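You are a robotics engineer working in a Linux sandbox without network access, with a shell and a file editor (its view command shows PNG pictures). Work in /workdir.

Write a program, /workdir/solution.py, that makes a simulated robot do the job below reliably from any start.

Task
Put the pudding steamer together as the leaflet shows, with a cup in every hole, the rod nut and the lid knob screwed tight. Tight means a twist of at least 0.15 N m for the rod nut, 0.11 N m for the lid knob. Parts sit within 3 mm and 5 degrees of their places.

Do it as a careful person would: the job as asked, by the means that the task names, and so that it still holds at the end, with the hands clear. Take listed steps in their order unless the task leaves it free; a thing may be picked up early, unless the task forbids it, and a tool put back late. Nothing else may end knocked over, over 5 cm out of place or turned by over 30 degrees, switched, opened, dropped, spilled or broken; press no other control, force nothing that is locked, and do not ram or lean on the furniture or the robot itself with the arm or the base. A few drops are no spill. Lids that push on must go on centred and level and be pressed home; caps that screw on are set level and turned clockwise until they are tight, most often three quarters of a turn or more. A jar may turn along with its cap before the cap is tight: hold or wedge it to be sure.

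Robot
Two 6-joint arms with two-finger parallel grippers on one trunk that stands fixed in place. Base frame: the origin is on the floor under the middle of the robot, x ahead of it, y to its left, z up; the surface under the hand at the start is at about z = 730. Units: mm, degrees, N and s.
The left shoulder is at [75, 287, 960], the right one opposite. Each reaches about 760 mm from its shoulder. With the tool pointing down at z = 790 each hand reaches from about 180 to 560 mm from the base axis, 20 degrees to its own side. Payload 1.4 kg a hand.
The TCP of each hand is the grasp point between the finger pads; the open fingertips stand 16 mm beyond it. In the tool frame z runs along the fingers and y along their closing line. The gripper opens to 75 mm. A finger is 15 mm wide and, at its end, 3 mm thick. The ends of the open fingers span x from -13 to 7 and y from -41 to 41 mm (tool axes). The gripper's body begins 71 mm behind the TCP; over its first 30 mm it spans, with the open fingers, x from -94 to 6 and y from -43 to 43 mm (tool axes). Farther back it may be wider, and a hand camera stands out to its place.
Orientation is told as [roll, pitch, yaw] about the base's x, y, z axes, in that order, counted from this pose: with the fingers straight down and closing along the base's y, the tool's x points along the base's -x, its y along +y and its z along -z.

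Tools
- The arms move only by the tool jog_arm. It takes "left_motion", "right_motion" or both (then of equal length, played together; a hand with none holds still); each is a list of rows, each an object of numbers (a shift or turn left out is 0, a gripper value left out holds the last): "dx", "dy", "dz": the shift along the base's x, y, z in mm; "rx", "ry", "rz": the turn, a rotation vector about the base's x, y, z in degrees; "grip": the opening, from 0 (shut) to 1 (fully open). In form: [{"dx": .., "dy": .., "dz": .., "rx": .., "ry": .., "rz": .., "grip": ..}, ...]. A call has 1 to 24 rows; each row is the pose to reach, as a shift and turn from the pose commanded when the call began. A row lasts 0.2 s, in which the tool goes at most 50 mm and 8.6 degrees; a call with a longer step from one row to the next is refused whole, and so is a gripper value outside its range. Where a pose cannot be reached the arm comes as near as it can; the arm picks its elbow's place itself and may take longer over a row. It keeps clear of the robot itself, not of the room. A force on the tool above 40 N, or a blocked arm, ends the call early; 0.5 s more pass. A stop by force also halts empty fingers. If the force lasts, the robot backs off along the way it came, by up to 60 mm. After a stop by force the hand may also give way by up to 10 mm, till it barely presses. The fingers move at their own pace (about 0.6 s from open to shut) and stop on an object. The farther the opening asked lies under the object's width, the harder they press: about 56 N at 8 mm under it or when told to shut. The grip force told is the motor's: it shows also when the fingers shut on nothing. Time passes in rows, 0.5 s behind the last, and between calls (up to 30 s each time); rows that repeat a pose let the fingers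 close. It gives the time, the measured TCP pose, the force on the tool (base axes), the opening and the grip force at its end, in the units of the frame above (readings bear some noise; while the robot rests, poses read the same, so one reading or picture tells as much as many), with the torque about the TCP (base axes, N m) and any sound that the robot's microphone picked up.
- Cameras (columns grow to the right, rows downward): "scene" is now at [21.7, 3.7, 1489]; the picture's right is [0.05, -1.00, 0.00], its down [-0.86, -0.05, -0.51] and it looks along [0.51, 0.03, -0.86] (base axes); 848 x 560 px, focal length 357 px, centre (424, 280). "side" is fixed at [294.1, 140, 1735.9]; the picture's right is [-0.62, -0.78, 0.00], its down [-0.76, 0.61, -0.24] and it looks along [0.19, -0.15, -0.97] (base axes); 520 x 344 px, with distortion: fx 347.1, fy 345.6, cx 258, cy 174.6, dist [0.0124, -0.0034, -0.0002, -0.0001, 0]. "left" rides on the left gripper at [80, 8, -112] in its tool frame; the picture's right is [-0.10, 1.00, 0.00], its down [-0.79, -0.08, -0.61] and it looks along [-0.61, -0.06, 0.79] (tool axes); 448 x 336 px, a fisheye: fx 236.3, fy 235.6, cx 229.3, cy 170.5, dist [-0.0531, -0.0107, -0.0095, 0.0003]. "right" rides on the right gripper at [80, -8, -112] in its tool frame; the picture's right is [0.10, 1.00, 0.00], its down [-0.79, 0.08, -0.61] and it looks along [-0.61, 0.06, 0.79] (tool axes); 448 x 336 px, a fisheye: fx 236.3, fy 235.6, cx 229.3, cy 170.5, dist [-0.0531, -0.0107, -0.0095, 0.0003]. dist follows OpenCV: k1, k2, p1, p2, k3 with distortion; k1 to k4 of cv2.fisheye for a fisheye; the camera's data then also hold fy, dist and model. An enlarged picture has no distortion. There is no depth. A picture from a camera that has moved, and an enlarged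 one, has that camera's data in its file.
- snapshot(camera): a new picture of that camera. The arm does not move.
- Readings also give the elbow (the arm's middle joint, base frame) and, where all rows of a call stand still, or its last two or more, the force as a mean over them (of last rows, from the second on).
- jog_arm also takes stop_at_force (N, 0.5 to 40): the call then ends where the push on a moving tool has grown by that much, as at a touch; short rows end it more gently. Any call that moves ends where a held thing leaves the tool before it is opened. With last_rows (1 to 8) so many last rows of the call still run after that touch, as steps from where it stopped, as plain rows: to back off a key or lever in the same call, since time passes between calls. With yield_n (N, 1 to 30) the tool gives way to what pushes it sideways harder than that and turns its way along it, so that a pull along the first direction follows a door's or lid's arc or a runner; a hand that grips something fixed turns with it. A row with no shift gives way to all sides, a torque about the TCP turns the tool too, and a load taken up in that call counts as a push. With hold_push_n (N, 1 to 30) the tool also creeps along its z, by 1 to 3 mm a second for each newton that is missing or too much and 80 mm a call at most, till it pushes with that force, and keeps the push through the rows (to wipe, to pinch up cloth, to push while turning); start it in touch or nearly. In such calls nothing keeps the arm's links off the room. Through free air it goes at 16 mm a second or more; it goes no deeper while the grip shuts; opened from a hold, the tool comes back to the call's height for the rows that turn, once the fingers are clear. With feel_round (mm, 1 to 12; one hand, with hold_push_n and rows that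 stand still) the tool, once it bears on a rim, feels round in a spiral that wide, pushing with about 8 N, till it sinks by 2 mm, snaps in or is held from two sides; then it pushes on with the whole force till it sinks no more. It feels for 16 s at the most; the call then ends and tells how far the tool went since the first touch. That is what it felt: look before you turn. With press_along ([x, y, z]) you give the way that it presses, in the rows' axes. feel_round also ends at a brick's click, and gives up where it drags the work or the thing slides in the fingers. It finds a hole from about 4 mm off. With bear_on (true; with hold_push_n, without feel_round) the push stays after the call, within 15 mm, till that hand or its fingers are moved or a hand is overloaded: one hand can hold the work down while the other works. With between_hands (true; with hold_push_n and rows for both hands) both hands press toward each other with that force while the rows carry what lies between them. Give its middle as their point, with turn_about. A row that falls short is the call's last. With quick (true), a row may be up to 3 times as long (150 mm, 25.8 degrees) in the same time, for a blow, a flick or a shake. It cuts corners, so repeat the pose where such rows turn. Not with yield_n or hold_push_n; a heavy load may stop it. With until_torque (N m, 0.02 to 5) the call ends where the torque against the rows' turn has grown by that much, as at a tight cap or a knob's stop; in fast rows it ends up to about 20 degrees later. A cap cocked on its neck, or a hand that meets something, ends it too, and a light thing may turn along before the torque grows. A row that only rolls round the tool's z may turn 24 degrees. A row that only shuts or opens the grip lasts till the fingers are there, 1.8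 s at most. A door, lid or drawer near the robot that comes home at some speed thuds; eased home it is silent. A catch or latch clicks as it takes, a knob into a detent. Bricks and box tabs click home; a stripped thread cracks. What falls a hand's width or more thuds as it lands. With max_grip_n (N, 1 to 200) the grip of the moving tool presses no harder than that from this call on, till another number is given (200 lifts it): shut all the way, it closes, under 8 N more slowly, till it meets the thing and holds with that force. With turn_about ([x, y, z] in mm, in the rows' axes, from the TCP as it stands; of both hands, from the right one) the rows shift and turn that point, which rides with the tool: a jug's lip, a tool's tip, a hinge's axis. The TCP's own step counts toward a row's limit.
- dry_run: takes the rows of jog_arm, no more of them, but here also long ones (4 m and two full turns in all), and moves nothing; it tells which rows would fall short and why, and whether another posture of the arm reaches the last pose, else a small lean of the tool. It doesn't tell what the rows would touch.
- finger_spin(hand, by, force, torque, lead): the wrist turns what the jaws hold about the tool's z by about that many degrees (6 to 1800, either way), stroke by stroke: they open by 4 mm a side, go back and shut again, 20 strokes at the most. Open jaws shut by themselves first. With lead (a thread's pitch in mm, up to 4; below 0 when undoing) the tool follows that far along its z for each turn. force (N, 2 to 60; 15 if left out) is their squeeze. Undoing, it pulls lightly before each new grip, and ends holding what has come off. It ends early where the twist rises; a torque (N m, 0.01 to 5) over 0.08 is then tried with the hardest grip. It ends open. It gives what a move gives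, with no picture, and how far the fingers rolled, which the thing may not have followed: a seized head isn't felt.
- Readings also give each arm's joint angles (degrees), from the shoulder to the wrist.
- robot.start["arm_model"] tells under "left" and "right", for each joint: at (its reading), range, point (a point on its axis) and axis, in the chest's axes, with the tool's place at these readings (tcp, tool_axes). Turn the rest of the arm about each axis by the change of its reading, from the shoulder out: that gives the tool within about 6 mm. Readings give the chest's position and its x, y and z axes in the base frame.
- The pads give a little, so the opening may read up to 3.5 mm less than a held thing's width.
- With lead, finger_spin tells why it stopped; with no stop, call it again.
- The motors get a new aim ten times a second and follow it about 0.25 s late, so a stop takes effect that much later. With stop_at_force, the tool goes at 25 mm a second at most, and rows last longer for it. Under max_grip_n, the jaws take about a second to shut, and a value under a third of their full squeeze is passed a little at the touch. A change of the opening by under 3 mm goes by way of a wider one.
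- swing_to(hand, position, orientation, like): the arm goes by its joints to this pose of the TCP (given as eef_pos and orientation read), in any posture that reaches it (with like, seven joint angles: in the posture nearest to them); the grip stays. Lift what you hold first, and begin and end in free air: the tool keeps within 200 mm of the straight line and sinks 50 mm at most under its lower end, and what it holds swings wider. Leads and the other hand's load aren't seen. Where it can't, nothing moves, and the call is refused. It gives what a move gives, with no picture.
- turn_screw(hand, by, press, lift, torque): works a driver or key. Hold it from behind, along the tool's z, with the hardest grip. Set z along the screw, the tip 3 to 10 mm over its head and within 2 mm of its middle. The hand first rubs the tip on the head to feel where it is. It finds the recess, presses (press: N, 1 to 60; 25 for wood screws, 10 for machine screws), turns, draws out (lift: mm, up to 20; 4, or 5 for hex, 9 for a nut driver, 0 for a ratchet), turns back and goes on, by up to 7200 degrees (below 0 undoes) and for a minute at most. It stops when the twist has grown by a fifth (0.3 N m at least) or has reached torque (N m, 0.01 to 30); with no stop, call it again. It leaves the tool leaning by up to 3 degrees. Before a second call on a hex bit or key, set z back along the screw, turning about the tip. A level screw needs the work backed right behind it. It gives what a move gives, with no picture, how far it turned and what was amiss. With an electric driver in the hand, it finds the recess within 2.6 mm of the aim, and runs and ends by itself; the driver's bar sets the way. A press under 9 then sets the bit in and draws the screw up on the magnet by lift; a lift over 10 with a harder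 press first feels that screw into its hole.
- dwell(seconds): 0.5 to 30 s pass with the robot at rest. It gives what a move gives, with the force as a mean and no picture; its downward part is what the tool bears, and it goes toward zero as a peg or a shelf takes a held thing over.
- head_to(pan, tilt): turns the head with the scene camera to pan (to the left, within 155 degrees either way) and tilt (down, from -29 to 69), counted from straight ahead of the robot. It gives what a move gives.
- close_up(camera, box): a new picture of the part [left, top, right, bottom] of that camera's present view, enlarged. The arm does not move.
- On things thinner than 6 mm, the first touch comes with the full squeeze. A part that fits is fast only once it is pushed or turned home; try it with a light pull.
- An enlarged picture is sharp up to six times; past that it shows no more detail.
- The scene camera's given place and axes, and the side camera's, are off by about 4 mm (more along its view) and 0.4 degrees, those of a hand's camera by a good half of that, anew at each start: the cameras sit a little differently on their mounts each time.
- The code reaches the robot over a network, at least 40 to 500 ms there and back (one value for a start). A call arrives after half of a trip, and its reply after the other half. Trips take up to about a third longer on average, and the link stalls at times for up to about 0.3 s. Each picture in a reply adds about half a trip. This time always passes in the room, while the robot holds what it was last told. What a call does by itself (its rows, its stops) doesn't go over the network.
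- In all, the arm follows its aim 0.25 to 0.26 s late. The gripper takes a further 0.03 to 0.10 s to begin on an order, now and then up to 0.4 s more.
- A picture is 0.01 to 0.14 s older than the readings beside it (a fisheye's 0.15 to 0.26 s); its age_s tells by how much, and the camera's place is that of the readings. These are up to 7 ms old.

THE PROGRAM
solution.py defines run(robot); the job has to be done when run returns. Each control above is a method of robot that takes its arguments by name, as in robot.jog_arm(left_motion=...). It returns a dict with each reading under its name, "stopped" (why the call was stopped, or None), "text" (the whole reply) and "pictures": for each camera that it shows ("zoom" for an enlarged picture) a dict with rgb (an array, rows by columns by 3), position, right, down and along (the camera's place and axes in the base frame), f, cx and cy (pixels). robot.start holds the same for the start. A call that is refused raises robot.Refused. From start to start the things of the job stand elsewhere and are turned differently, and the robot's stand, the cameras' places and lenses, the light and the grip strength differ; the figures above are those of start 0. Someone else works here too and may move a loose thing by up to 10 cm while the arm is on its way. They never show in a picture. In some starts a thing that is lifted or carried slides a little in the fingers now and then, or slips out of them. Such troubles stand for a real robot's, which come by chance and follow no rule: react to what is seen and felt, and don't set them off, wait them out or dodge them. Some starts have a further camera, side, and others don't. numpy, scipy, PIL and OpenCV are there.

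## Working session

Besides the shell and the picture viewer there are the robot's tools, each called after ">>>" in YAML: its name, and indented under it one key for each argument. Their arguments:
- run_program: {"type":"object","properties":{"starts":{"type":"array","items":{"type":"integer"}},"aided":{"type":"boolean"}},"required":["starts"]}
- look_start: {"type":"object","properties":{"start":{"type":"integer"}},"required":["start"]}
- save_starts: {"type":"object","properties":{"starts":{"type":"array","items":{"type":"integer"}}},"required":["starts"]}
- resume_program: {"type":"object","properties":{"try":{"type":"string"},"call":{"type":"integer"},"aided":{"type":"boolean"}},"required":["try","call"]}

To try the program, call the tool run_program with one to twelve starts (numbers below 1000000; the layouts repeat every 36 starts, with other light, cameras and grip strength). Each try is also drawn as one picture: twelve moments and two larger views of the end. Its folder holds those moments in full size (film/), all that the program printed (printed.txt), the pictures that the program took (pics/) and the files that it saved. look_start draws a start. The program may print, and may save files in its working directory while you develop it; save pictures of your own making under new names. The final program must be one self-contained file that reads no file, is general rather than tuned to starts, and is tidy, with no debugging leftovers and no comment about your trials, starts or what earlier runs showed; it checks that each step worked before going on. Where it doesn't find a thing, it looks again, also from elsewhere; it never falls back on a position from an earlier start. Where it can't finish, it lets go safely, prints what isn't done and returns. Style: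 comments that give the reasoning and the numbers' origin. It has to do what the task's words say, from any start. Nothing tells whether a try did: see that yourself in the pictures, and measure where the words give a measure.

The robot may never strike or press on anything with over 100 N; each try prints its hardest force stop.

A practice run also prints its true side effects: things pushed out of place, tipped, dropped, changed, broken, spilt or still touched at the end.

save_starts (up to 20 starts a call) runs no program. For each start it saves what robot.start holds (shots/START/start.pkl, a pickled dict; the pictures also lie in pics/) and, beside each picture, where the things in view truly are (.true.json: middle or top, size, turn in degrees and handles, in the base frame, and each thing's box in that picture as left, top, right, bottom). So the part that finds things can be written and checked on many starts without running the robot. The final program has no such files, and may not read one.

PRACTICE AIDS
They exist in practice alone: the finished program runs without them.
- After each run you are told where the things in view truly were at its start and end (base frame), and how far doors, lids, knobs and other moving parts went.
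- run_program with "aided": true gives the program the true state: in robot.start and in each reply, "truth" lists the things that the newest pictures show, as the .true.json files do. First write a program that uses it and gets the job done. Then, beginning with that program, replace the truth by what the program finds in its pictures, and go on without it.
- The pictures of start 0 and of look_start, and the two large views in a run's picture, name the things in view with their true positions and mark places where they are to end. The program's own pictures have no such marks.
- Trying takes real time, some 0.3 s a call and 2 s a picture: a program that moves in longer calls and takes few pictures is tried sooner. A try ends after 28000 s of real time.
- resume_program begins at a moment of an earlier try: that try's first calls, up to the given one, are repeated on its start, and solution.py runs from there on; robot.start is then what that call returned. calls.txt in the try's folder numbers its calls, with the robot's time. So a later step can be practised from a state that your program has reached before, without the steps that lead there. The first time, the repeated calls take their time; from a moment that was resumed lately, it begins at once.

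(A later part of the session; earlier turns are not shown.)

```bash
        """Find all parts anew; the arms must be out of the head's view."""
        picture = self.head_picture()
        if self.stack():
            self.follow_stack(picture)
        survey = Survey(self, picture, self.camera, self.stack())
        for part in self.loose():
            survey.confirm(part)
        self.parts = survey.known
        self.parts = self.parts[:] + survey.search(self.missing())
E
cat > s7_planner.py <<'E'
# ======================================================================================
# Planning: which arm pinches a part, from which side, and by way of which spot if it
# lies on its side or cannot go straight to its seat.
# ======================================================================================

PINCH = np.array([1.0, 0.0, 9.0])  # the middle of the pads' ends, in the tool's axes; they reach 8 mm deeper

# Where a part is pinched (the height on its axis, its width there) and with how many N. The fingertips stay
# 1 to 2 mm above the plate under the flat tier's hub, the dome under the lid's stud, and the plate round a
# cup in its hole. Gates are the narrow places on its way down: their height over the seat, and the play there.
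Handling = namedtuple("Handling", "height width squeeze gates")
HANDLING = {"footed tier": Handling(76, 8, 200, [(45, 4), (8, 1.5)]), "cup": Handling(31, 50, 15, [(20, 2)]),
            "tube": Handling(27, 16, 20, [(67.7, 0.8)]), "flat tier": Handling(12, 16, 200, [(27.7, 0.8)]),
            "nut": Handling(12, 24.5, 25, [(11.7, 0.6)]), "lid": Handling(96.5, 6, 200, [(68, 3), (11.3, 1)]),
            "knob": Handling(18, 32, 25, [(10.4, 0.6)])}
HOVER = 25.0  # from this height over the first gate, the camera sees past the held part
FIRST_TURN = 90.0  # a threaded part is turned this far before it is first let go

# A threaded part's pitch, the push that keeps it on the thread, and the twist asked for. Whatever carries it turns
# along in the pan once it is tight, so the hand pins that down: each N of push holds about 0.011 N m.
Thread = namedtuple("Thread", "pitch push firm_push twist")
THREADS = {"nut": Thread(1.25, 4, 20, 0.15), "knob": Thread(1.0, 3, 15, 0.11)}

# A way to take a part: its pose in the tool's axes and, on a detour, where it is let go and how it then rests.
Move = namedtuple("Move", "cost arm hold goal rest", defaults=(None, None))


def cheapest(options, *checks):
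    """Options, given with a cost, in the order of their full cost. Each check adds to it, and runs only when it matters."""
    heap = [(cost, index, 0, option) for index, (cost, option) in enumerate(options)]
    heapq.heapify(heap)
    while heap and heap[0][0] < np.inf:
        cost, index, passed, option = heapq.heappop(heap)
        if passed == len(checks):
            yield cost, option
        else:
            heapq.heappush(heap, (cost + checks[passed](option), index, passed + 1, option))


def standing(part):
    return lean_of(part.pose) < 45


def way_off(part):
    """The way along which the fingers come and go: the part's own axis, unless it lies on its side."""
    axis = part.pose[:3, 2]
    return axis * np.sign(axis[2]) if abs(axis[2]) > 0.7 else UP


def pinching(point, axes):
    return pose(axes, point - axes @ PINCH)


def wide_opening(name):
    return min(HANDLING[name].width + 16, 66)


def narrow_opening(name):
    return HANDLING[name].width + 8


class Planner:
    def __init__(self, scene, arms):
        self.scene, self.arms = scene, arms

    def strain(self, arm, tool, opening, rise, way=UP, spare=()):
        """The cost of a pose and of the way down to it: none with 5 mm of room, endless without room or out of reach."""
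        if not arm.reaches(tool, shifted(tool, rise * way), margin=3):
            return np.inf
        points = carry(tool, Gripper(opening).points())
        room = self.scene.distance(np.concatenate([points + height * way for height in (0, 12, 30)]), spare)
        return 2 * max(0, 5 - room) if room > 0 else np.inf

    @staticmethod
    def awkwardness(arm, point, yaw, pitch):
        """An arm is surest near its shoulder, with its hand pointing away from it and a little forward."""
        return abs(pitch - 12) / 8 + abs(wrap(yaw - heading(point - arm.shoulder))) / 30 + level_distance(point, arm.shoulder) / 200

    def grips(self, part, *checks):
        """The ways to pinch a part, the easiest first, as (cost, (arm, hold))."""
        lean, way, height = lean_of(part.pose), way_off(part), HANDLING[part.name].height
        lying = 45 <= lean <= 135
        if lean >= 45:  # on its side or on its head, a part is pinched farther from its top
            height = min(height, part.shape.height - (4.5 if lying else 10))
        options = []
        for arm, pitch, lift in itertools.product(self.arms, range(-35, 56, 5), (0, 3)):
            if lying:
                yaws = heading(part.pose[:3, 2]) + np.array([0, 180])
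            else:
                yaws = heading(part.place() - arm.shoulder) + np.arange(-105, 106, 15)
            for yaw in yaws:
                tool = pinching(part.place(height) + lift * way, swing(UP, way) @ tool_axes(yaw, pitch))
                options.append((self.awkwardness(arm, part.place(), yaw, pitch) + lift, (arm, inverse(tool) @ part.pose)))

        def strain(option):
            return self.strain(option[0], part.pose @ inverse(option[1]), wide_opening(part.name), 45, way, [part])

        return cheapest(options, strain, *checks)

    def delivery(self, arm, hold, seat, spare=()):
        """The cost of bringing a part that is held like this to its seat, and the turn it should have there."""
        place, sweep = seat.place(), FIRST_TURN * (seat.name in THREADS)
        ahead = heading(place - arm.shoulder) - heading(inverse(hold)[:3, 1]) + 90 + sweep / 2  # the tool then points outward
        yaws = ahead + np.arange(-90, 91, 15) if seat.yaws() is None else seat.yaws()

        def strain(yaw):
            first, last = (pose(rz(angle), place) @ inverse(hold) for angle in (yaw, yaw - sweep))
            rise = HANDLING[seat.name].gates[0][0] + HOVER + 12
            return self.strain(arm, first, narrow_opening(seat.name), rise, spare=spare) if arm.reaches(last, margin=3) else np.inf

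        return next(cheapest([(abs(wrap(yaw - ahead)) / 30, yaw) for yaw in yaws], strain), (np.inf, None))

    def direct(self, part, seat):
        """The best move straight to the seat, or None."""
        known = {}

        def delivery(option):
            arm, hold = option
            key = (arm, *np.round(hold[:3, 2:] if seat.yaws() is None else hold, 2).ravel())  # a round part's turn is all one
            if key not in known:
                known[key] = self.delivery(arm, hold, seat, [part])[0] + level_distance(seat.place(), arm.shoulder) / 200
            return known[key]

        return next((Move(cost, *option) for cost, option in self.grips(part, delivery)), None) if standing(part) else None

    def spots(self, arm, name, spare):
        """Free places on the board for a part, well apart, each with a cost: they should be roomy and handy for the arm."""
        radius, others = SHAPES[name].radius, [self.scene.board] + [part for part in self.scene.parts if part not in spare]
        margin = min(radius + 25, 70)
        options, found = [], []
        for point in level_grid(self.scene.board.pose, margin - BOARD_HALF[0], BOARD_HALF[0] - margin, BOARD_HALF[1] - margin, 20.0).reshape(-1, 3):
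            rim = point + [radius * toward(angle) + height * UP for angle in range(0, 360, 30) for height in (5, 24)]
            room = min(part.distance(np.r_[rim, [point + 5 * UP]]) for part in others)
            if room > 12:
                options.append((abs(level_distance(point, arm.shoulder) - 400) / 50 + max(0, 45 - room) / 10, point))
        for cost, point in cheapest(options):
            if all(level_distance(point, other) > 50 for _, other in found):
                found.append((cost, point))
        return found[:12]

    def set_downs(self, arm, name, hold, spots, spare=()):
        """Ways to put a held part down, the easiest first. Let go at up to half its tipping angle, it rocks upright."""
        shape = SHAPES[name]
        upright = np.degrees(np.arctan2(-hold[0, 2], -hold[2, 2]))  # the tool's pitch when the part stands upright
        leans = [(0, 0)]
        if name in LEANS:
            tipping = np.degrees(np.arctan2(shape.outline[1, 0], 0.55 * shape.height))
            leans += [(tipping / 4, 1), (tipping / 2, 2), (LEANS[name][0], 8)]
        options = []
        for (lean, extra), (cost, spot), aside in itertools.product(leans, spots, range(-90, 91, 30)):
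            yaw, pitch = heading(spot - arm.shoulder) + aside, upright - np.sign(upright) * lean
            if -40 < pitch < 56:
                axes = tool_axes(yaw, pitch) @ hold[:3, :3]
                goal = pose(axes, spot - (shape.skin @ axes.T)[:, 2].min() * UP)
                rest = goal if lean > 45 else pose(swing(axes[:, 2], UP) @ axes, spot)
                options.append((cost + extra + self.awkwardness(arm, spot, yaw, pitch), (goal, rest)))

        def strain(option):
            return self.strain(arm, option[0] @ inverse(hold), wide_opening(name), 45, spare=spare)

        return (Move(cost, arm, hold, *option) for cost, option in cheapest(options, strain))

    def detour(self, part, seat, depth=2):
        """A move to a spot from which the part can go on to its seat, or None."""
        spots = {arm: self.spots(arm, part.name, [part]) for arm in self.arms}

        def moves(cost, arm, hold):
            return (move._replace(cost=cost + move.cost) for move in self.set_downs(arm, part.name, hold, spots[arm], [part]))

        grips = itertools.islice(self.grips(part), 40)
        start, tried = part.pose, set()
        try:
            for move in heapq.merge(*(moves(cost, *option) for cost, option in grips), key=lambda move: move.cost):
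                key = tuple(np.round(move.rest[:3, 2:], 1).ravel())
                if key not in tried and len(tried) < 6 * depth:
                    tried.add(key)
                    part.pose = move.rest
                    if self.direct(part, seat) or (depth > 1 and not standing(part) and self.detour(part, seat, depth - 1)):
                        return move
                    part.pose = start
        finally:
            part.pose = start
        return None

    def choose(self, seat):
        """The part to take next for a seat, and how. One that has got into the pan is in the way, and goes first."""
        parts = [part for part in self.scene.loose() if part.name == seat.name]
        if not parts:
            raise Trouble(f"a {seat.name} has not been found")
        parts = [part for part in parts if self.scene.in_pan(part)] or parts
        moves = [(move, part) for part in parts for move in [self.direct(part, seat)] if move]
        if moves:
            return min(moves, key=lambda entry: entry[0].cost)
        for part in sorted(parts, key=lambda part: lean_of(part.pose)):
            move = self.detour(part, seat)
            if move:
                return move, part
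        raise Trouble(f"no arm can bring the {seat.name} to its seat")

    def strokes(self, part):
        """The arm, the pitch and the half of the sweep for turning a threaded part."""
        point = part.place(HANDLING[part.name].height)

        def strain(option):
            arm, pitch, half = option
            tools = [pinching(point, tool_axes(heading(point - arm.shoulder) + aside, pitch)) for aside in np.linspace(-half, half, 5)]
            return max(self.strain(arm, tool, wide_opening(part.name), 30, spare=[part]) for tool in tools)

        options = [((70 - half) / 8 + abs(pitch - 12) / 8 + level_distance(point, arm.shoulder) / 200, (arm, pitch, half))
                   for arm, pitch, half in itertools.product(self.arms, range(0, 51, 5), range(70, 20, -10))]
        for _, option in cheapest(options, strain):
            return option
        raise Trouble(f"no arm can turn the {part.name}")

    def pull(self):
        """How far to slide the pan, clear of the other parts, so that it is handy for both arms. Beyond
        540 mm from its shoulder a hand has to lean so far forward that it hardly gets over the pan's rim."""
        pan, board = self.scene.one("pan"), self.scene.board
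        body = np.r_[pan.skin(), carry(pan.pose, pan.shape.edges[:, PLACE])]

        def cost(shift):
            near, far = sorted(level_distance(pan.place() + shift, arm.shoulder) for arm in self.arms)
            return max(0, near - 510) + 0.3 * max(0, far - 560) + 0.1 * length(shift) + 15 * (length(shift) > 0)

        def blocked(shift):
            points = np.concatenate([body + share * shift for share in np.linspace(0, 1, 1 + int(length(shift) / 8))[1:]] or [body])
            on_board = (abs(carry(inverse(board.pose), pan.place() + shift)[:2]) < BOARD_HALF - 60).all()
            clear = all(part.distance(points) > min(12, part.distance(body) - 1) for part in [board] + self.scene.loose())
            return 0 if length(shift) == 0 or (on_board and clear) else np.inf

        shifts = [np.array([x, y, 0.0]) for x in range(-240, 1, 10) for y in range(-150, 151, 10)]
        return next(cheapest([(cost(shift), shift) for shift in shifts], blocked))[1]
E
cat > s8_hands.py <<'E'
# ======================================================================================
# Picking parts up and putting them down, with a look before each touch and one after it.
# ======================================================================================

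# Where a part is tried next when it does not go in: mm along the camera's line of sight, which is
# the least sure, and across it. The chamfers take up about 1.3 mm.
TRIES = [(0, 0), (1.7, 0), (-1.7, 0), (0, 1.7), (0, -1.7), (3.4, 0), (-3.4, 0), (1.7, 1.7), (-1.7, -1.7), (1.7, -1.7), (-1.7, 1.7)]


class Hands:
    def __init__(self, link, scene):
        self.link, self.scene = link, scene
        self.arms = [Arm(link, name) for name in ("left", "right")]
        self.planner = Planner(scene, self.arms)

    # ---- looking ----

    def pictures(self, arm, focus=None):
        """A picture of the hand's camera and, if points are given, an enlarged one that holds them."""
        pictures = [Picture(self.link.snapshot(arm.name))]
        if focus is not None:
            pixels = pictures[0].project(carry(inverse(arm.pose() @ arm.mount), focus))
            pixels = pixels[pictures[0].inside(pixels, -40)]
            if len(pixels):
                half = np.clip(np.ptp(pixels, axis=0).max() / 2 + 12, 38, 130)
                middle = np.clip((pixels.min(0) + pixels.max(0)) / 2, half, [447 - half, 335 - half])
                pictures.append(Picture(self.link.close_up(arm.name, np.r_[middle - half, middle + half])))
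        return pictures

    def find_fingers(self, arm):
        """Measure where the camera sits from the fingers' outline: its given place is off by 2 to 4 mm."""
        tips = carry(arm.pose(), [[5, -50, 16], [5, 50, 16], [5, 0, -25]])
        camera, fingers = Body(arm.mount), Body(np.eye(4), shape=Gripper(arm.opening()))
        fit = Fit(self.pictures(arm, tips), camera, [fingers], [Freedom([camera], [3, 3, 3, 0.25, 0.25, 0.25])])
        if fit.search().refine().support(fingers) < 0.5:
            return False
        arm.mount = fit.pose_of(camera)
        return True

    def locate(self, arm, pictures, freedoms=()):
        """Fit the camera to all known parts, and move those that have a freedom to where they are seen."""
        tool, before, slopes = arm.expect()
        camera = Body(tool @ arm.mount)
        screens = [Body(tool, shape=Gripper(arm.opening()))]
        if arm.held:
            screens.append(Body(tool @ arm.held.pose, arm.held.name))
        parts = [self.scene.board] + self.scene.parts
        root = np.linalg.cholesky(before)
        fit = Fit(pictures, camera, parts, [Freedom([camera] + screens, root, tool[:3, 3]), *freedoms], screens,
                  [Freedom([part], part.doubt, part.middle()) for part in parts]).search().refine()
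        if sum(fit.count(part) for part in parts if fit.support(part) > 0.5) < 40:
            raise Trouble(f"the {arm.name} hand's camera does not show what was expected")
        arm.learn(slopes, before, root @ fit.state[:6], root @ fit.spread[:6, :6] @ root.T)
        for part in parts:
            part.pose = fit.pose_of(part, minor=False)
        return fit

    def look_at(self, arm, part, doubt, play=1.0):
        """See where a part at rest is."""
        freedoms = self.scene.play(play) + [Freedom([part], doubt, part.middle())]
        support = self.locate(arm, self.pictures(arm, part.skin()), freedoms).support(part)
        if support < 0.45:
            raise Trouble(f"the {part.name} is not where it was expected: {support:.0%} of its edges are seen")

    def inspect_held(self, arm, pictures):
        """Fit the pose of the held part in the tool's axes, searching wider if it has slid in the fingers.
        The lid hangs level from its stud, and its mirroring wall would only mislead about its lean."""
        held, fingers = arm.held, Body(np.eye(4), shape=Gripper(arm.opening()))
        if abs(arm.opening() - HANDLING[held.name].width) > 4.5:
            raise Trouble(f"the {held.name} has left the fingers")
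        doubt = np.array([2, 0.7, 2] + ([0.2] * 3 if held.name == "lid" else [1.5, 3, 1.5]))
        fits = []
        for scale in (1, 2.5, 4):
            fits.append(Fit(pictures, Body(arm.mount), [held], [Freedom([held], doubt * [scale, 1, scale, 1, scale, 1], PINCH)], [fingers]))
            if fits[-1].search().refine().support(held) > 0.65:
                break
        fit = max(fits, key=lambda fit: fit.support(held))
        if fit.support(held) < 0.35:
            raise Trouble(f"the {held.name} is not seen in the fingers")
        held.pose = fit.pose_of(held)

    def calibrate(self, arm):
        """Learn an arm's errors from three views of the board, from high above the parts."""
        self.make_way(arm)
        bearing, fingers_found = heading(self.scene.board.place() - arm.shoulder), False
        for turn_out, reach, rise, aside, pitch in ((15, 340, 185, 0, 5), (5, 420, 175, -25, 25), (0, 370, 160, 35, 20)):
            yaw = bearing + turn_out * arm.side
            place = (arm.shoulder + reach * toward(yaw)) * [1, 1, 0] + (TABLE + rise) * UP
            self.travel(arm, pose(tool_axes(yaw + aside * arm.side, pitch), place), FULL_OPENING)
            fingers_found = fingers_found or self.find_fingers(arm)
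            self.locate(arm, self.pictures(arm))
        arm.calibrated = True

    # ---- moving ----

    @staticmethod
    def lifted(arm, tool, height):
        """The pose raised to this height, and drawn in toward the shoulder if it is out of reach there."""
        inward = unit((arm.shoulder - tool[:3, 3]) * [1, 1, 0])
        for draw in range(0, 120, 10):
            raised = shifted(tool, max(0, height - tool[2, 3]) * UP + draw * inward)
            if arm.reaches(raised, margin=1):
                return raised
        return tool

    def travel(self, arm, goal, grip=None):
        """Go up, across and down to the goal, so that the hand and what it holds pass over everything."""
        start = arm.pose()
        hang, reach = (HANDLING[arm.held.name].height + 15, arm.held.shape.radius + 60) if arm.held else (25, 110)
        height = max(self.scene.highest(start[:3, 3], goal[:3, 3], reach) + hang + 20, min(start[2, 3], goal[2, 3]))
        first, last = self.lifted(arm, start, height), self.lifted(arm, goal, height)
        rising = [joints for joints in map(arm.joints_for, arm.straight(start, first)) if joints is not None] or [arm.target]
        falling = arm.postures([goal] + arm.straight(goal, last))[::-1]
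        across = []
        for share in np.linspace(0, 1, 9)[1:-1]:
            joints = rising[-1] + share * (falling[0] - rising[-1])
            raised = arm.joints_for(self.lifted(arm, arm.true_pose(joints), height))
            across.append(joints if raised is None else raised)
        arm.follow(rising + across + falling, 30.0 if arm.held else 45.0, grip)

    def park(self, arm):
        """To the arm's own side, clear of the board and of the head's view."""
        goal = pose(DOWN, [230, 430 * arm.side, 1000])
        if length(arm.pose()[:3, 3] - goal[:3, 3]) > 30:
            self.travel(arm, goal)

    def make_way(self, arm):
        for other in self.arms:
            if other is not arm:
                self.park(other)

    # ---- taking ----

    def approach(self, arm, part, hold):
        """Bring the open fingers round a part."""
        way, lean = way_off(part), 0 if abs(part.pose[2, 2]) > 0.9999 else 3
        doubt = np.array([2.5, 2.5, 0, lean, lean, 2 + lean])
        if part in self.scene.stack():
            doubt = np.array([0, 0, 1, 0, 0, 0])
        above = (part.skin() @ way).max() - carry(part.pose @ inverse(hold), PINCH) @ way + 16

        def tool(rise):
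            return shifted(part.pose @ inverse(hold), rise * way)

        self.make_way(arm)
        self.travel(arm, tool(above + 12), wide_opening(part.name))
        self.look_at(arm, part, doubt, 2)
        for _ in range(3):
            arm.land(tool(above), point=PINCH)
            arm.slide(tool(0), 8.0)
            self.look_at(arm, part, doubt / 2)
            miss = carry(inverse(tool(0)) @ arm.pose(), PINCH) - PINCH
            if (abs(miss) < [3, 4, 3]).all():  # a pad is 10 mm wide at its end, and the fingers centre the part
                return
            arm.slide(tool(above), 8.0)
        raise Trouble(f"the fingers came to rest {length(miss):.0f} mm from their place on the {part.name}")

    @staticmethod
    def pinch(arm, name, squeeze):
        arm.grip(0, squeeze)
        if abs(arm.opening() - HANDLING[name].width) > 4.5:
            raise Trouble(f"the fingers closed to {arm.opening():.0f} mm on the {name}")

    def pick(self, part, move):
        arm, handling = move.arm, HANDLING[part.name]
        self.approach(arm, part, move.hold)
        self.pinch(arm, part.name, handling.squeeze)
        hold = inverse(arm.pose()) @ part.pose
        arm.held = Body(shifted(hold, [0, -carry(hold, handling.height * UP)[1], 0]), part.name)  # the fingers centre it
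        self.scene.parts.remove(part)
        arm.slide(shifted(arm.pose(), 35 * UP), 8.0)
        self.inspect_held(arm, self.pictures(arm, carry(arm.pose(), arm.held.skin())))

    # ---- putting ----

    def let_go(self, arm, rest, opening):
        """Take the push off, open and rise. Returns the part, which should now have this pose."""
        part = Body(rest, arm.held.name)
        arm.slide(arm.pose(), 5.0)
        arm.grip(opening)
        arm.held = None
        self.scene.parts.append(part)
        arm.slide(shifted(arm.pose(), 40 * UP), 8.0)
        return part

    def set_down(self, move):
        """Put the held part on a free spot of the board."""
        arm = move.arm
        goal = move.goal @ inverse(move.hold)
        goal = shifted(goal, (move.goal[2, 3] + (arm.held.shape.skin @ move.goal[2, :3]).min() - carry(goal, arm.held.skin())[:, 2].min()) * UP)
        self.travel(arm, shifted(goal, 25 * UP))
        self.locate(arm, self.pictures(arm))
        arm.land(shifted(goal, 10 * UP), 2.0, 2)
        arm.slide(shifted(goal, -3 * UP), 5.0)
        part = self.let_go(arm, move.rest, wide_opening(arm.held.name))
        self.look_at(arm, part, [4, 4, 0, 0, 0, 2 if standing(part) else 8])

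    def pass_gate(self, arm, aim, top, play, threaded):
        """Lower the held part through a narrow place; aim gives the tool's pose for a shift from the seat.
        Returns the sideways shift with which it went in.

        Where the part is stopped tells how far the camera misjudges distances, and so also how far the aim is off
        along its line of sight. A threaded part sinks by only 4 to 6 mm, so it first taps the thread's end on purpose."""
        sight = aim(np.zeros(3))[:3, :3] @ (arm.held.place() - arm.mount[:3, 3])
        ahead, slope = unit(sight * [1, 1, 0]), length(sight[:2]) / -sight[2]
        error = None
        for forward, aside in [(0, 5.5)] * threaded + TRIES:
            shift = (forward - 0.8 * slope * (error or 0)) * ahead + aside * np.cross(UP, ahead) + (top + (error or 0)) * UP
            arm.land(aim(shift + 4.5 * UP), play, 5, arm.held.place())
            arm.slide(aim(shift - (7 if aside > 5 else 10) * UP), 5.0)
            height = (carry(arm.pose(), arm.held.place()) - carry(aim(shift), arm.held.place()))[2]
            if aside < 5 and height < (-2.3 if threaded else -4):
                return shift * [1, 1, 0]
            if error is None:
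                error = float(np.clip(height, -3.5, 3.5))
            arm.slide(aim(shift + 5 * UP), 5.0)
        raise Trouble(f"the {arm.held.name} does not go into its place")

    def put(self, arm, seat):
        """Bring the held part to its seat, let it go, and see that it sits."""
        held, gates = arm.held, HANDLING[seat.name].gates
        threaded = seat.name in THREADS

        def delivery():
            yaw = self.planner.delivery(arm, held.pose, seat)[1]
            if yaw is None:
                raise Trouble(f"the {seat.name} cannot be brought to its seat as it is held")
            return yaw

        def aim(shift, angle=0):
            return pose(rz(yaw + angle), seat.place() + shift) @ inverse(held.pose)

        def look(play, gate):
            below = carry(pose(place=seat.place() + (gate - 12) * UP), held.shape.skin)
            pictures = self.pictures(arm, np.r_[carry(arm.pose(), held.skin()), below])
            self.inspect_held(arm, pictures)
            base = self.scene.one(seat.base)
            fit = self.locate(arm, pictures, self.scene.play(play))
            if fit.count(base) > 20 and fit.support(base) < 0.35:
                raise Trouble(f"the {seat.base} is not where it was seen")

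        yaw, hover = delivery(), gates[0][0] + HOVER
        self.travel(arm, aim((hover + 12) * UP))
        arm.land(aim(hover * UP), 3.0, 2)
        look(2, gates[0][0])
        if seat.yaws() is not None or not arm.reaches(aim(hover * UP), aim(0 * UP), margin=1):
            yaw = delivery()
        for top, play in gates:
            arm.land(aim((top + 4.5) * UP), 2 * play, 3, held.place())
            look(1, top)
            shift = self.pass_gate(arm, aim, top, play, threaded)
        if threaded:
            height = gates[0][0] - 5
            arm.follow(arm.postures([aim(shift + height * UP, -angle) for angle in np.linspace(0, FIRST_TURN, 10)]),
                       press=THREADS[seat.name].push)
        else:
            height = 0
            arm.slide(aim(shift - 4 * UP), 8.0)
            left = carry(arm.pose(), held.place())[2] - seat.place()[2]
            if left > 4:
                raise Trouble(f"the {seat.name} is stuck {left:.0f} mm above its seat")
        part = self.let_go(arm, pose(rz(yaw), seat.place() + height * UP), narrow_opening(seat.name))
        self.check_seated(arm, part, seat)

    def check_seated(self, arm, part, seat):
        """See that a part sits level in its seat, and note it as fitted."""
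        self.look_at(arm, part, [1.5, 1.5, 1.5, 1, 1, 2])
        height, top = HANDLING[part.name].height, HANDLING[part.name].gates[-1][0]
        off = part.place(height) - seat.place() - height * UP
        if length(off[:2]) > 4 or off[2] > (top - 1 if part.name in THREADS else 3) or lean_of(part.pose) > 4:
            raise Trouble(f"the {part.name} sits {length(off):.0f} mm off its seat and leans by {lean_of(part.pose):.0f} degrees")
        # The pan leaves the footed tier and the lid some play; everything else is centred by what carries it.
        kept = np.array([seat.base == "pan"] * 2 + [part.name in THREADS])
        part.pose = pose(rz(heading(part.pose[:3, 0])), seat.place() + off * kept)
        seat.part, seat.done = part, part.name not in THREADS

    # ---- screwing ----

    def screw(self, seat):
        """Run a threaded part down in clockwise strokes, watching the gap under it close, then tighten it."""
        part, thread, height = seat.part, THREADS[seat.name], HANDLING[seat.name].height
        arm, pitch, half = self.planner.strokes(part)
        outward = heading(part.place() - arm.shoulder)

        def tool(aside, rise=0):
            return pinching(part.place(height + rise), tool_axes(outward + aside, pitch))

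        def arc(start, end, rise=0):
            return arm.postures([tool(aside, rise) for aside in np.linspace(start, end, 2 + int(abs(end - start) / 10))])

        self.approach(arm, part, inverse(tool(half)) @ part.pose)
        advance, gaps, push = thread.pitch * half / 180, [], thread.firm_push
        while len(gaps) < 15 + 10 / advance:
            gaps.append(part.place()[2] - seat.place()[2])
            stalled = len(gaps) > 8 and np.mean(gaps[-8:-5]) - np.mean(gaps[-3:]) < advance
            if stalled and gaps[-1] > 2.5:
                raise Trouble(f"the {seat.name} does not run down its thread, and stands {gaps[-1]:.0f} mm high")
            firm = stalled or gaps[-1] < 1.0
            arm.slide(tool(half))
            self.pinch(arm, seat.name, 200 if firm else 18)
            end, twist = -half, 0
            if firm:
                end, twist = self.tighten(arm, tool, half, push, thread.twist)
                push = min(push + 3 * (twist > thread.twist / 2), thread.firm_push + 6)
            else:
                arm.follow(arc(half, end), press=thread.push)
            part.pose = shifted(part.pose, -min(advance, max(gaps[-1], 0)) * UP)
            arm.slide(tool(end))
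            arm.grip(HANDLING[seat.name].width + 13)
            arm.follow(arc(end, half, 3) + arm.postures([tool(half)]))
            if firm and seat.name == "nut":
                self.scene.find_turn(self.pictures(arm), Body(arm.pose() @ arm.mount), 2)
            self.look_at(arm, part, [0, 0, 1, 0, 0, 0], 1.5 if firm else 1)
            if twist > thread.twist + TWIST_MARGIN and part.place()[2] - seat.place()[2] < 2:
                seat.done = True
                return arm.slide(tool(half, 40), 8.0)
        raise Trouble(f"the {seat.name} does not come tight")

    @staticmethod
    def tighten(arm, tool, half, push, wanted):
        """One stroke in short steps, pressing hard. Returns where it ended, and the twist as a mean over its last four steps."""
        arm.slide(tool(half), press=push)
        twists = [0] * 3
        for aside in np.arange(half - 10, -half - 1, -10):
            arm.follow(arm.postures([tool(aside)]), press=push)
            twists.append(arm.reading("torque")[2])
            if np.mean(twists[-4:]) > wanted + TWIST_MARGIN:
                break
        return aside, np.mean(twists[-4:])

    # ---- moving the stack ----

    def shift_stack(self, pull):
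        """Hold the tiers by the rod or by the nut on it, slide the pan along with them, and set them down in its middle."""
        tier, pan = self.scene.one("footed tier"), self.scene.one("pan")
        handle = next((part for part in self.scene.stack() if part.name == "nut"), tier)
        opening = narrow_opening(handle.name)

        def strain(option):
            tool = handle.pose @ inverse(option[1])
            return max(self.planner.strain(option[0], shifted(tool, share * pull), opening, 40, spare=self.scene.stack()) for share in (0.5, 1))

        _, (arm, hold) = next(self.planner.grips(handle, strain), (0, (None, None)))
        if arm is None:
            raise Trouble("no arm can move the pan")
        self.approach(arm, handle, hold)
        self.pinch(arm, handle.name, HANDLING[handle.name].squeeze)
        if length(pull):
            start = arm.pose()
            try:
                arm.slide(shifted(start, pull), 10.0, press=2)
            finally:
                for part in self.scene.stack():
                    part.pose = shifted(part.pose, (arm.pose() - start)[:3, 3] * [1, 1, 0])
            arm.slide(arm.pose())
        self.locate(arm, self.pictures(arm, pan.skin()), self.scene.play(3 if length(pull) else 1))
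        shift, point = (pan.place() - tier.place()) * [1, 1, 0], carry(inverse(arm.pose()), tier.place())
        tool = shifted(arm.pose(), shift)
        arm.land(shifted(tool, 4 * UP), 0.6, 6, point, 5.0)
        arm.slide(shifted(tool, -2 * UP), 4.0)
        for part in self.scene.load_of(tier):
            part.pose = shifted(part.pose, shift)
        arm.slide(arm.pose())
        arm.grip(opening + 3)
        arm.slide(shifted(tool, 35 * UP), 8.0)
        self.locate(arm, self.pictures(arm, pan.skin()), self.scene.play(1.5))

    # ---- after trouble ----

    def free(self, arm):
        """Leave an arm empty and clear of the parts; what it still holds is put down on the board."""
        held = arm.held
        if held and abs(arm.opening() - HANDLING[held.name].width) < 4.5:
            for move in self.planner.set_downs(arm, held.name, held.pose, self.planner.spots(arm, held.name, [])):
                return self.set_down(move)
        arm.held = None
        if arm.pose()[2, 3] < TABLE + 190:
            arm.slide(arm.pose())
            arm.grip(min(arm.opening() + 10, 66) if arm.reading("gripper_force") > 3 else arm.opening())
E
sed -i 's/^THREADS = .*/&\nTWIST_MARGIN = 0.04  # a single reading of the twist is off by about this much/' s7_planner.py
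sed -i 's/        self.held = None  # the part in the fingers, with its pose in the tool.s axes/&\n        self.calibrated = False/' s4_arm.py
cat > s9_job.py <<'E'
# ======================================================================================
# The job: the leaflet's steps, one after the other, with a fresh look after any trouble.
# ======================================================================================

MOST_SETBACKS = 8  # in a row, without a step done in between
OFF_CENTRE = 1.5  # half of the 3 mm allowed


class Job:
    def __init__(self, robot):
        self.link = Link(robot)
        self.scene = Scene(self.link)
        self.hands = Hands(self.link, self.scene)
        self.pulls, self.centrings = 0, 0

    def take_stock(self):
        """Empty and park the hands, and find everything anew."""
        for arm in self.hands.arms:
            self.hands.free(arm)
            self.hands.park(arm)
        if self.scene.camera is None:
            self.link.call("head_to", pan=0, tilt=55)
        self.scene.survey()
        for arm in self.hands.arms:
            if not arm.calibrated:
                self.hands.calibrate(arm)

    def step(self, seat):
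        """Do the next thing that a seat needs."""
        scene, hands = self.scene, self.hands
        if seat.part:
            return hands.screw(seat)
        if seat is scene.seats[1] and self.pulls < 3 and length(hands.planner.pull()):
            self.pulls += 1
            return hands.shift_stack(hands.planner.pull())
        # Turning the nut pushes the tiers about in the pan, and the lid will hide them.
        if seat.name == "lid" and self.centrings < 4 and level_distance(scene.one("footed tier").place(), scene.one("pan").place()) > OFF_CENTRE:
            self.centrings += 1
            return hands.shift_stack(np.zeros(3))
        move, part = hands.planner.choose(seat)
        hands.pick(part, move)
        return hands.put(move.arm, seat) if move.goal is None else hands.set_down(move)

    def run(self):
        setbacks, sure = 0, False
        while setbacks < MOST_SETBACKS:
            try:
                if not sure:
                    self.take_stock()
                    sure = True
                seat = next((seat for seat in self.scene.seats if not seat.done), None)
                if seat is None:
                    self.take_stock()
                    if all(seat.done for seat in self.scene.seats):
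                        return print("The steamer is put together.")
                    continue
                self.step(seat)
                if seat.done:
                    setbacks = 0
            except Trouble as trouble:
                print(f"Setback: {trouble}.")
                setbacks, sure = setbacks + 1, False
        print("Not done: " + ", ".join(seat.name for seat in self.scene.seats if not seat.done) + ".")


def run(robot):
    Job(robot).run()
E
cd ../dev; cat > plan.py <<'E'
from off import *
def rest(name,lean,head,xy,ground):
    sh=SHAPES[name]; R=rz(head)@ry(lean); a=np.radians(lean); low=(sh.outline[:,1]*np.cos(a)-sh.outline[:,0]*np.sin(a)).min(); m=R@(UP*sh.height/2)
    return pose(R,[xy[0]-m[0],xy[1]-m[1],ground-low])
import json,glob
def setup(k):
    L,S,H=offline(k); T={}
    for f in sorted(glob.glob(f'/workdir/shots/{k}/pics/*.true.json'))[::-1]:
        d=json.load(open(f)); d=d if isinstance(d,list) else d.get('things',d)
        for t in d: T[(t['name'],tuple(t['centre']))]=t
    ps=truth_parts(list(T.values())); S.board=[p for p in ps if p.name=='board'][0]; S.board.pose=pose(rz(wrap(heading(S.board.pose[:3,0]),180)),S.board.place()); S.parts=[p for p in ps if p.name!='board']
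    for p in S.parts:
        if p.tilt>12: p.pose=rest(p.name,p.tilt,180,p.centre,730)
    return L,S,H
def desc(arm,tool): return f"{arm.name[0]}{np.degrees(np.arcsin(np.clip(tool[2,0],-1,1)))*-1:.0f}/{wrap(heading(tool[:3,1])-90-heading(tool[:3,3]-arm.shoulder)):.0f}"
def sim(k):
    L,S,H=setup(k); P=H.planner; out=[]; t0=time.time(); print(k,'pan',S.one('pan').place()[:2],'missing',S.missing(),end=' ')
    for seat in S.seats:
        if seat is S.seats[1]:
            d=P.pull(); out.append(f'PULL{d[:2]}') if length(d) else 0
            for p in S.stack(): p.pose=shifted(p.pose,d)
        while not seat.part:
            try: m,p=P.choose(seat)
            except Trouble as e: out.append(f'**{e}'); p=Body(np.eye(4),seat.name); S.parts.append(p); m=None
            if m: out.append(f'{seat.name[:3]}{m.cost:.0f}:{desc(m.arm,p.pose@inverse(m.hold))}')
            if m and m.goal is not None: p.pose=m.rest; out[-1]+=f'>>{desc(m.arm,m.goal@inverse(m.hold))}@{lean_of(m.goal):.0f}'; continue
            yaw=P.delivery(m.arm,m.hold,seat,[p])[1] if m else 0
            p.pose=pose(rz(yaw),seat.place()); seat.part=p
            if seat.name in THREADS: a,pi,h=P.strokes(p); out.append(f'S{a.name[0]}{pi}±{h}')
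    print(f'{time.time()-t0:.0f}s',' '.join(out),flush=True)
if __name__=='__main__':
    for k in sys.argv[1:]: sim(int(k))
E
python plan.py 10 8 2>&1 | tail -20
```

```text
10 pan [ 490. -120.] missing [] 148s foo4:r10/0 cup8:r15/0 cup9:r5/0 cup7:r5/-0 tub4:r10/0 fla6:r10/0 cup8:r15/0 cup9:r10/-30 cup9:r20/-0 **no arm can bring the nut to its seat Sr10±70 lid8:r30/0 kno11:r10/45 Sr10±70
8 pan [693.  38.] missing [] 24s foo12:l55/0 PULL[-180.  -50.] cup11:r30/0 cup8:l10/0 cup12:l30/0 tub7:r25/0 fla10:r40/0 cup11:l30/0 cup8:l15/0 cup13:l45/9>>l-3/0@22 cup11:l30/0 nut6:r25/0 Sr35±70 lid10:l45/0 kno8:r30/0 Sr35±60
```

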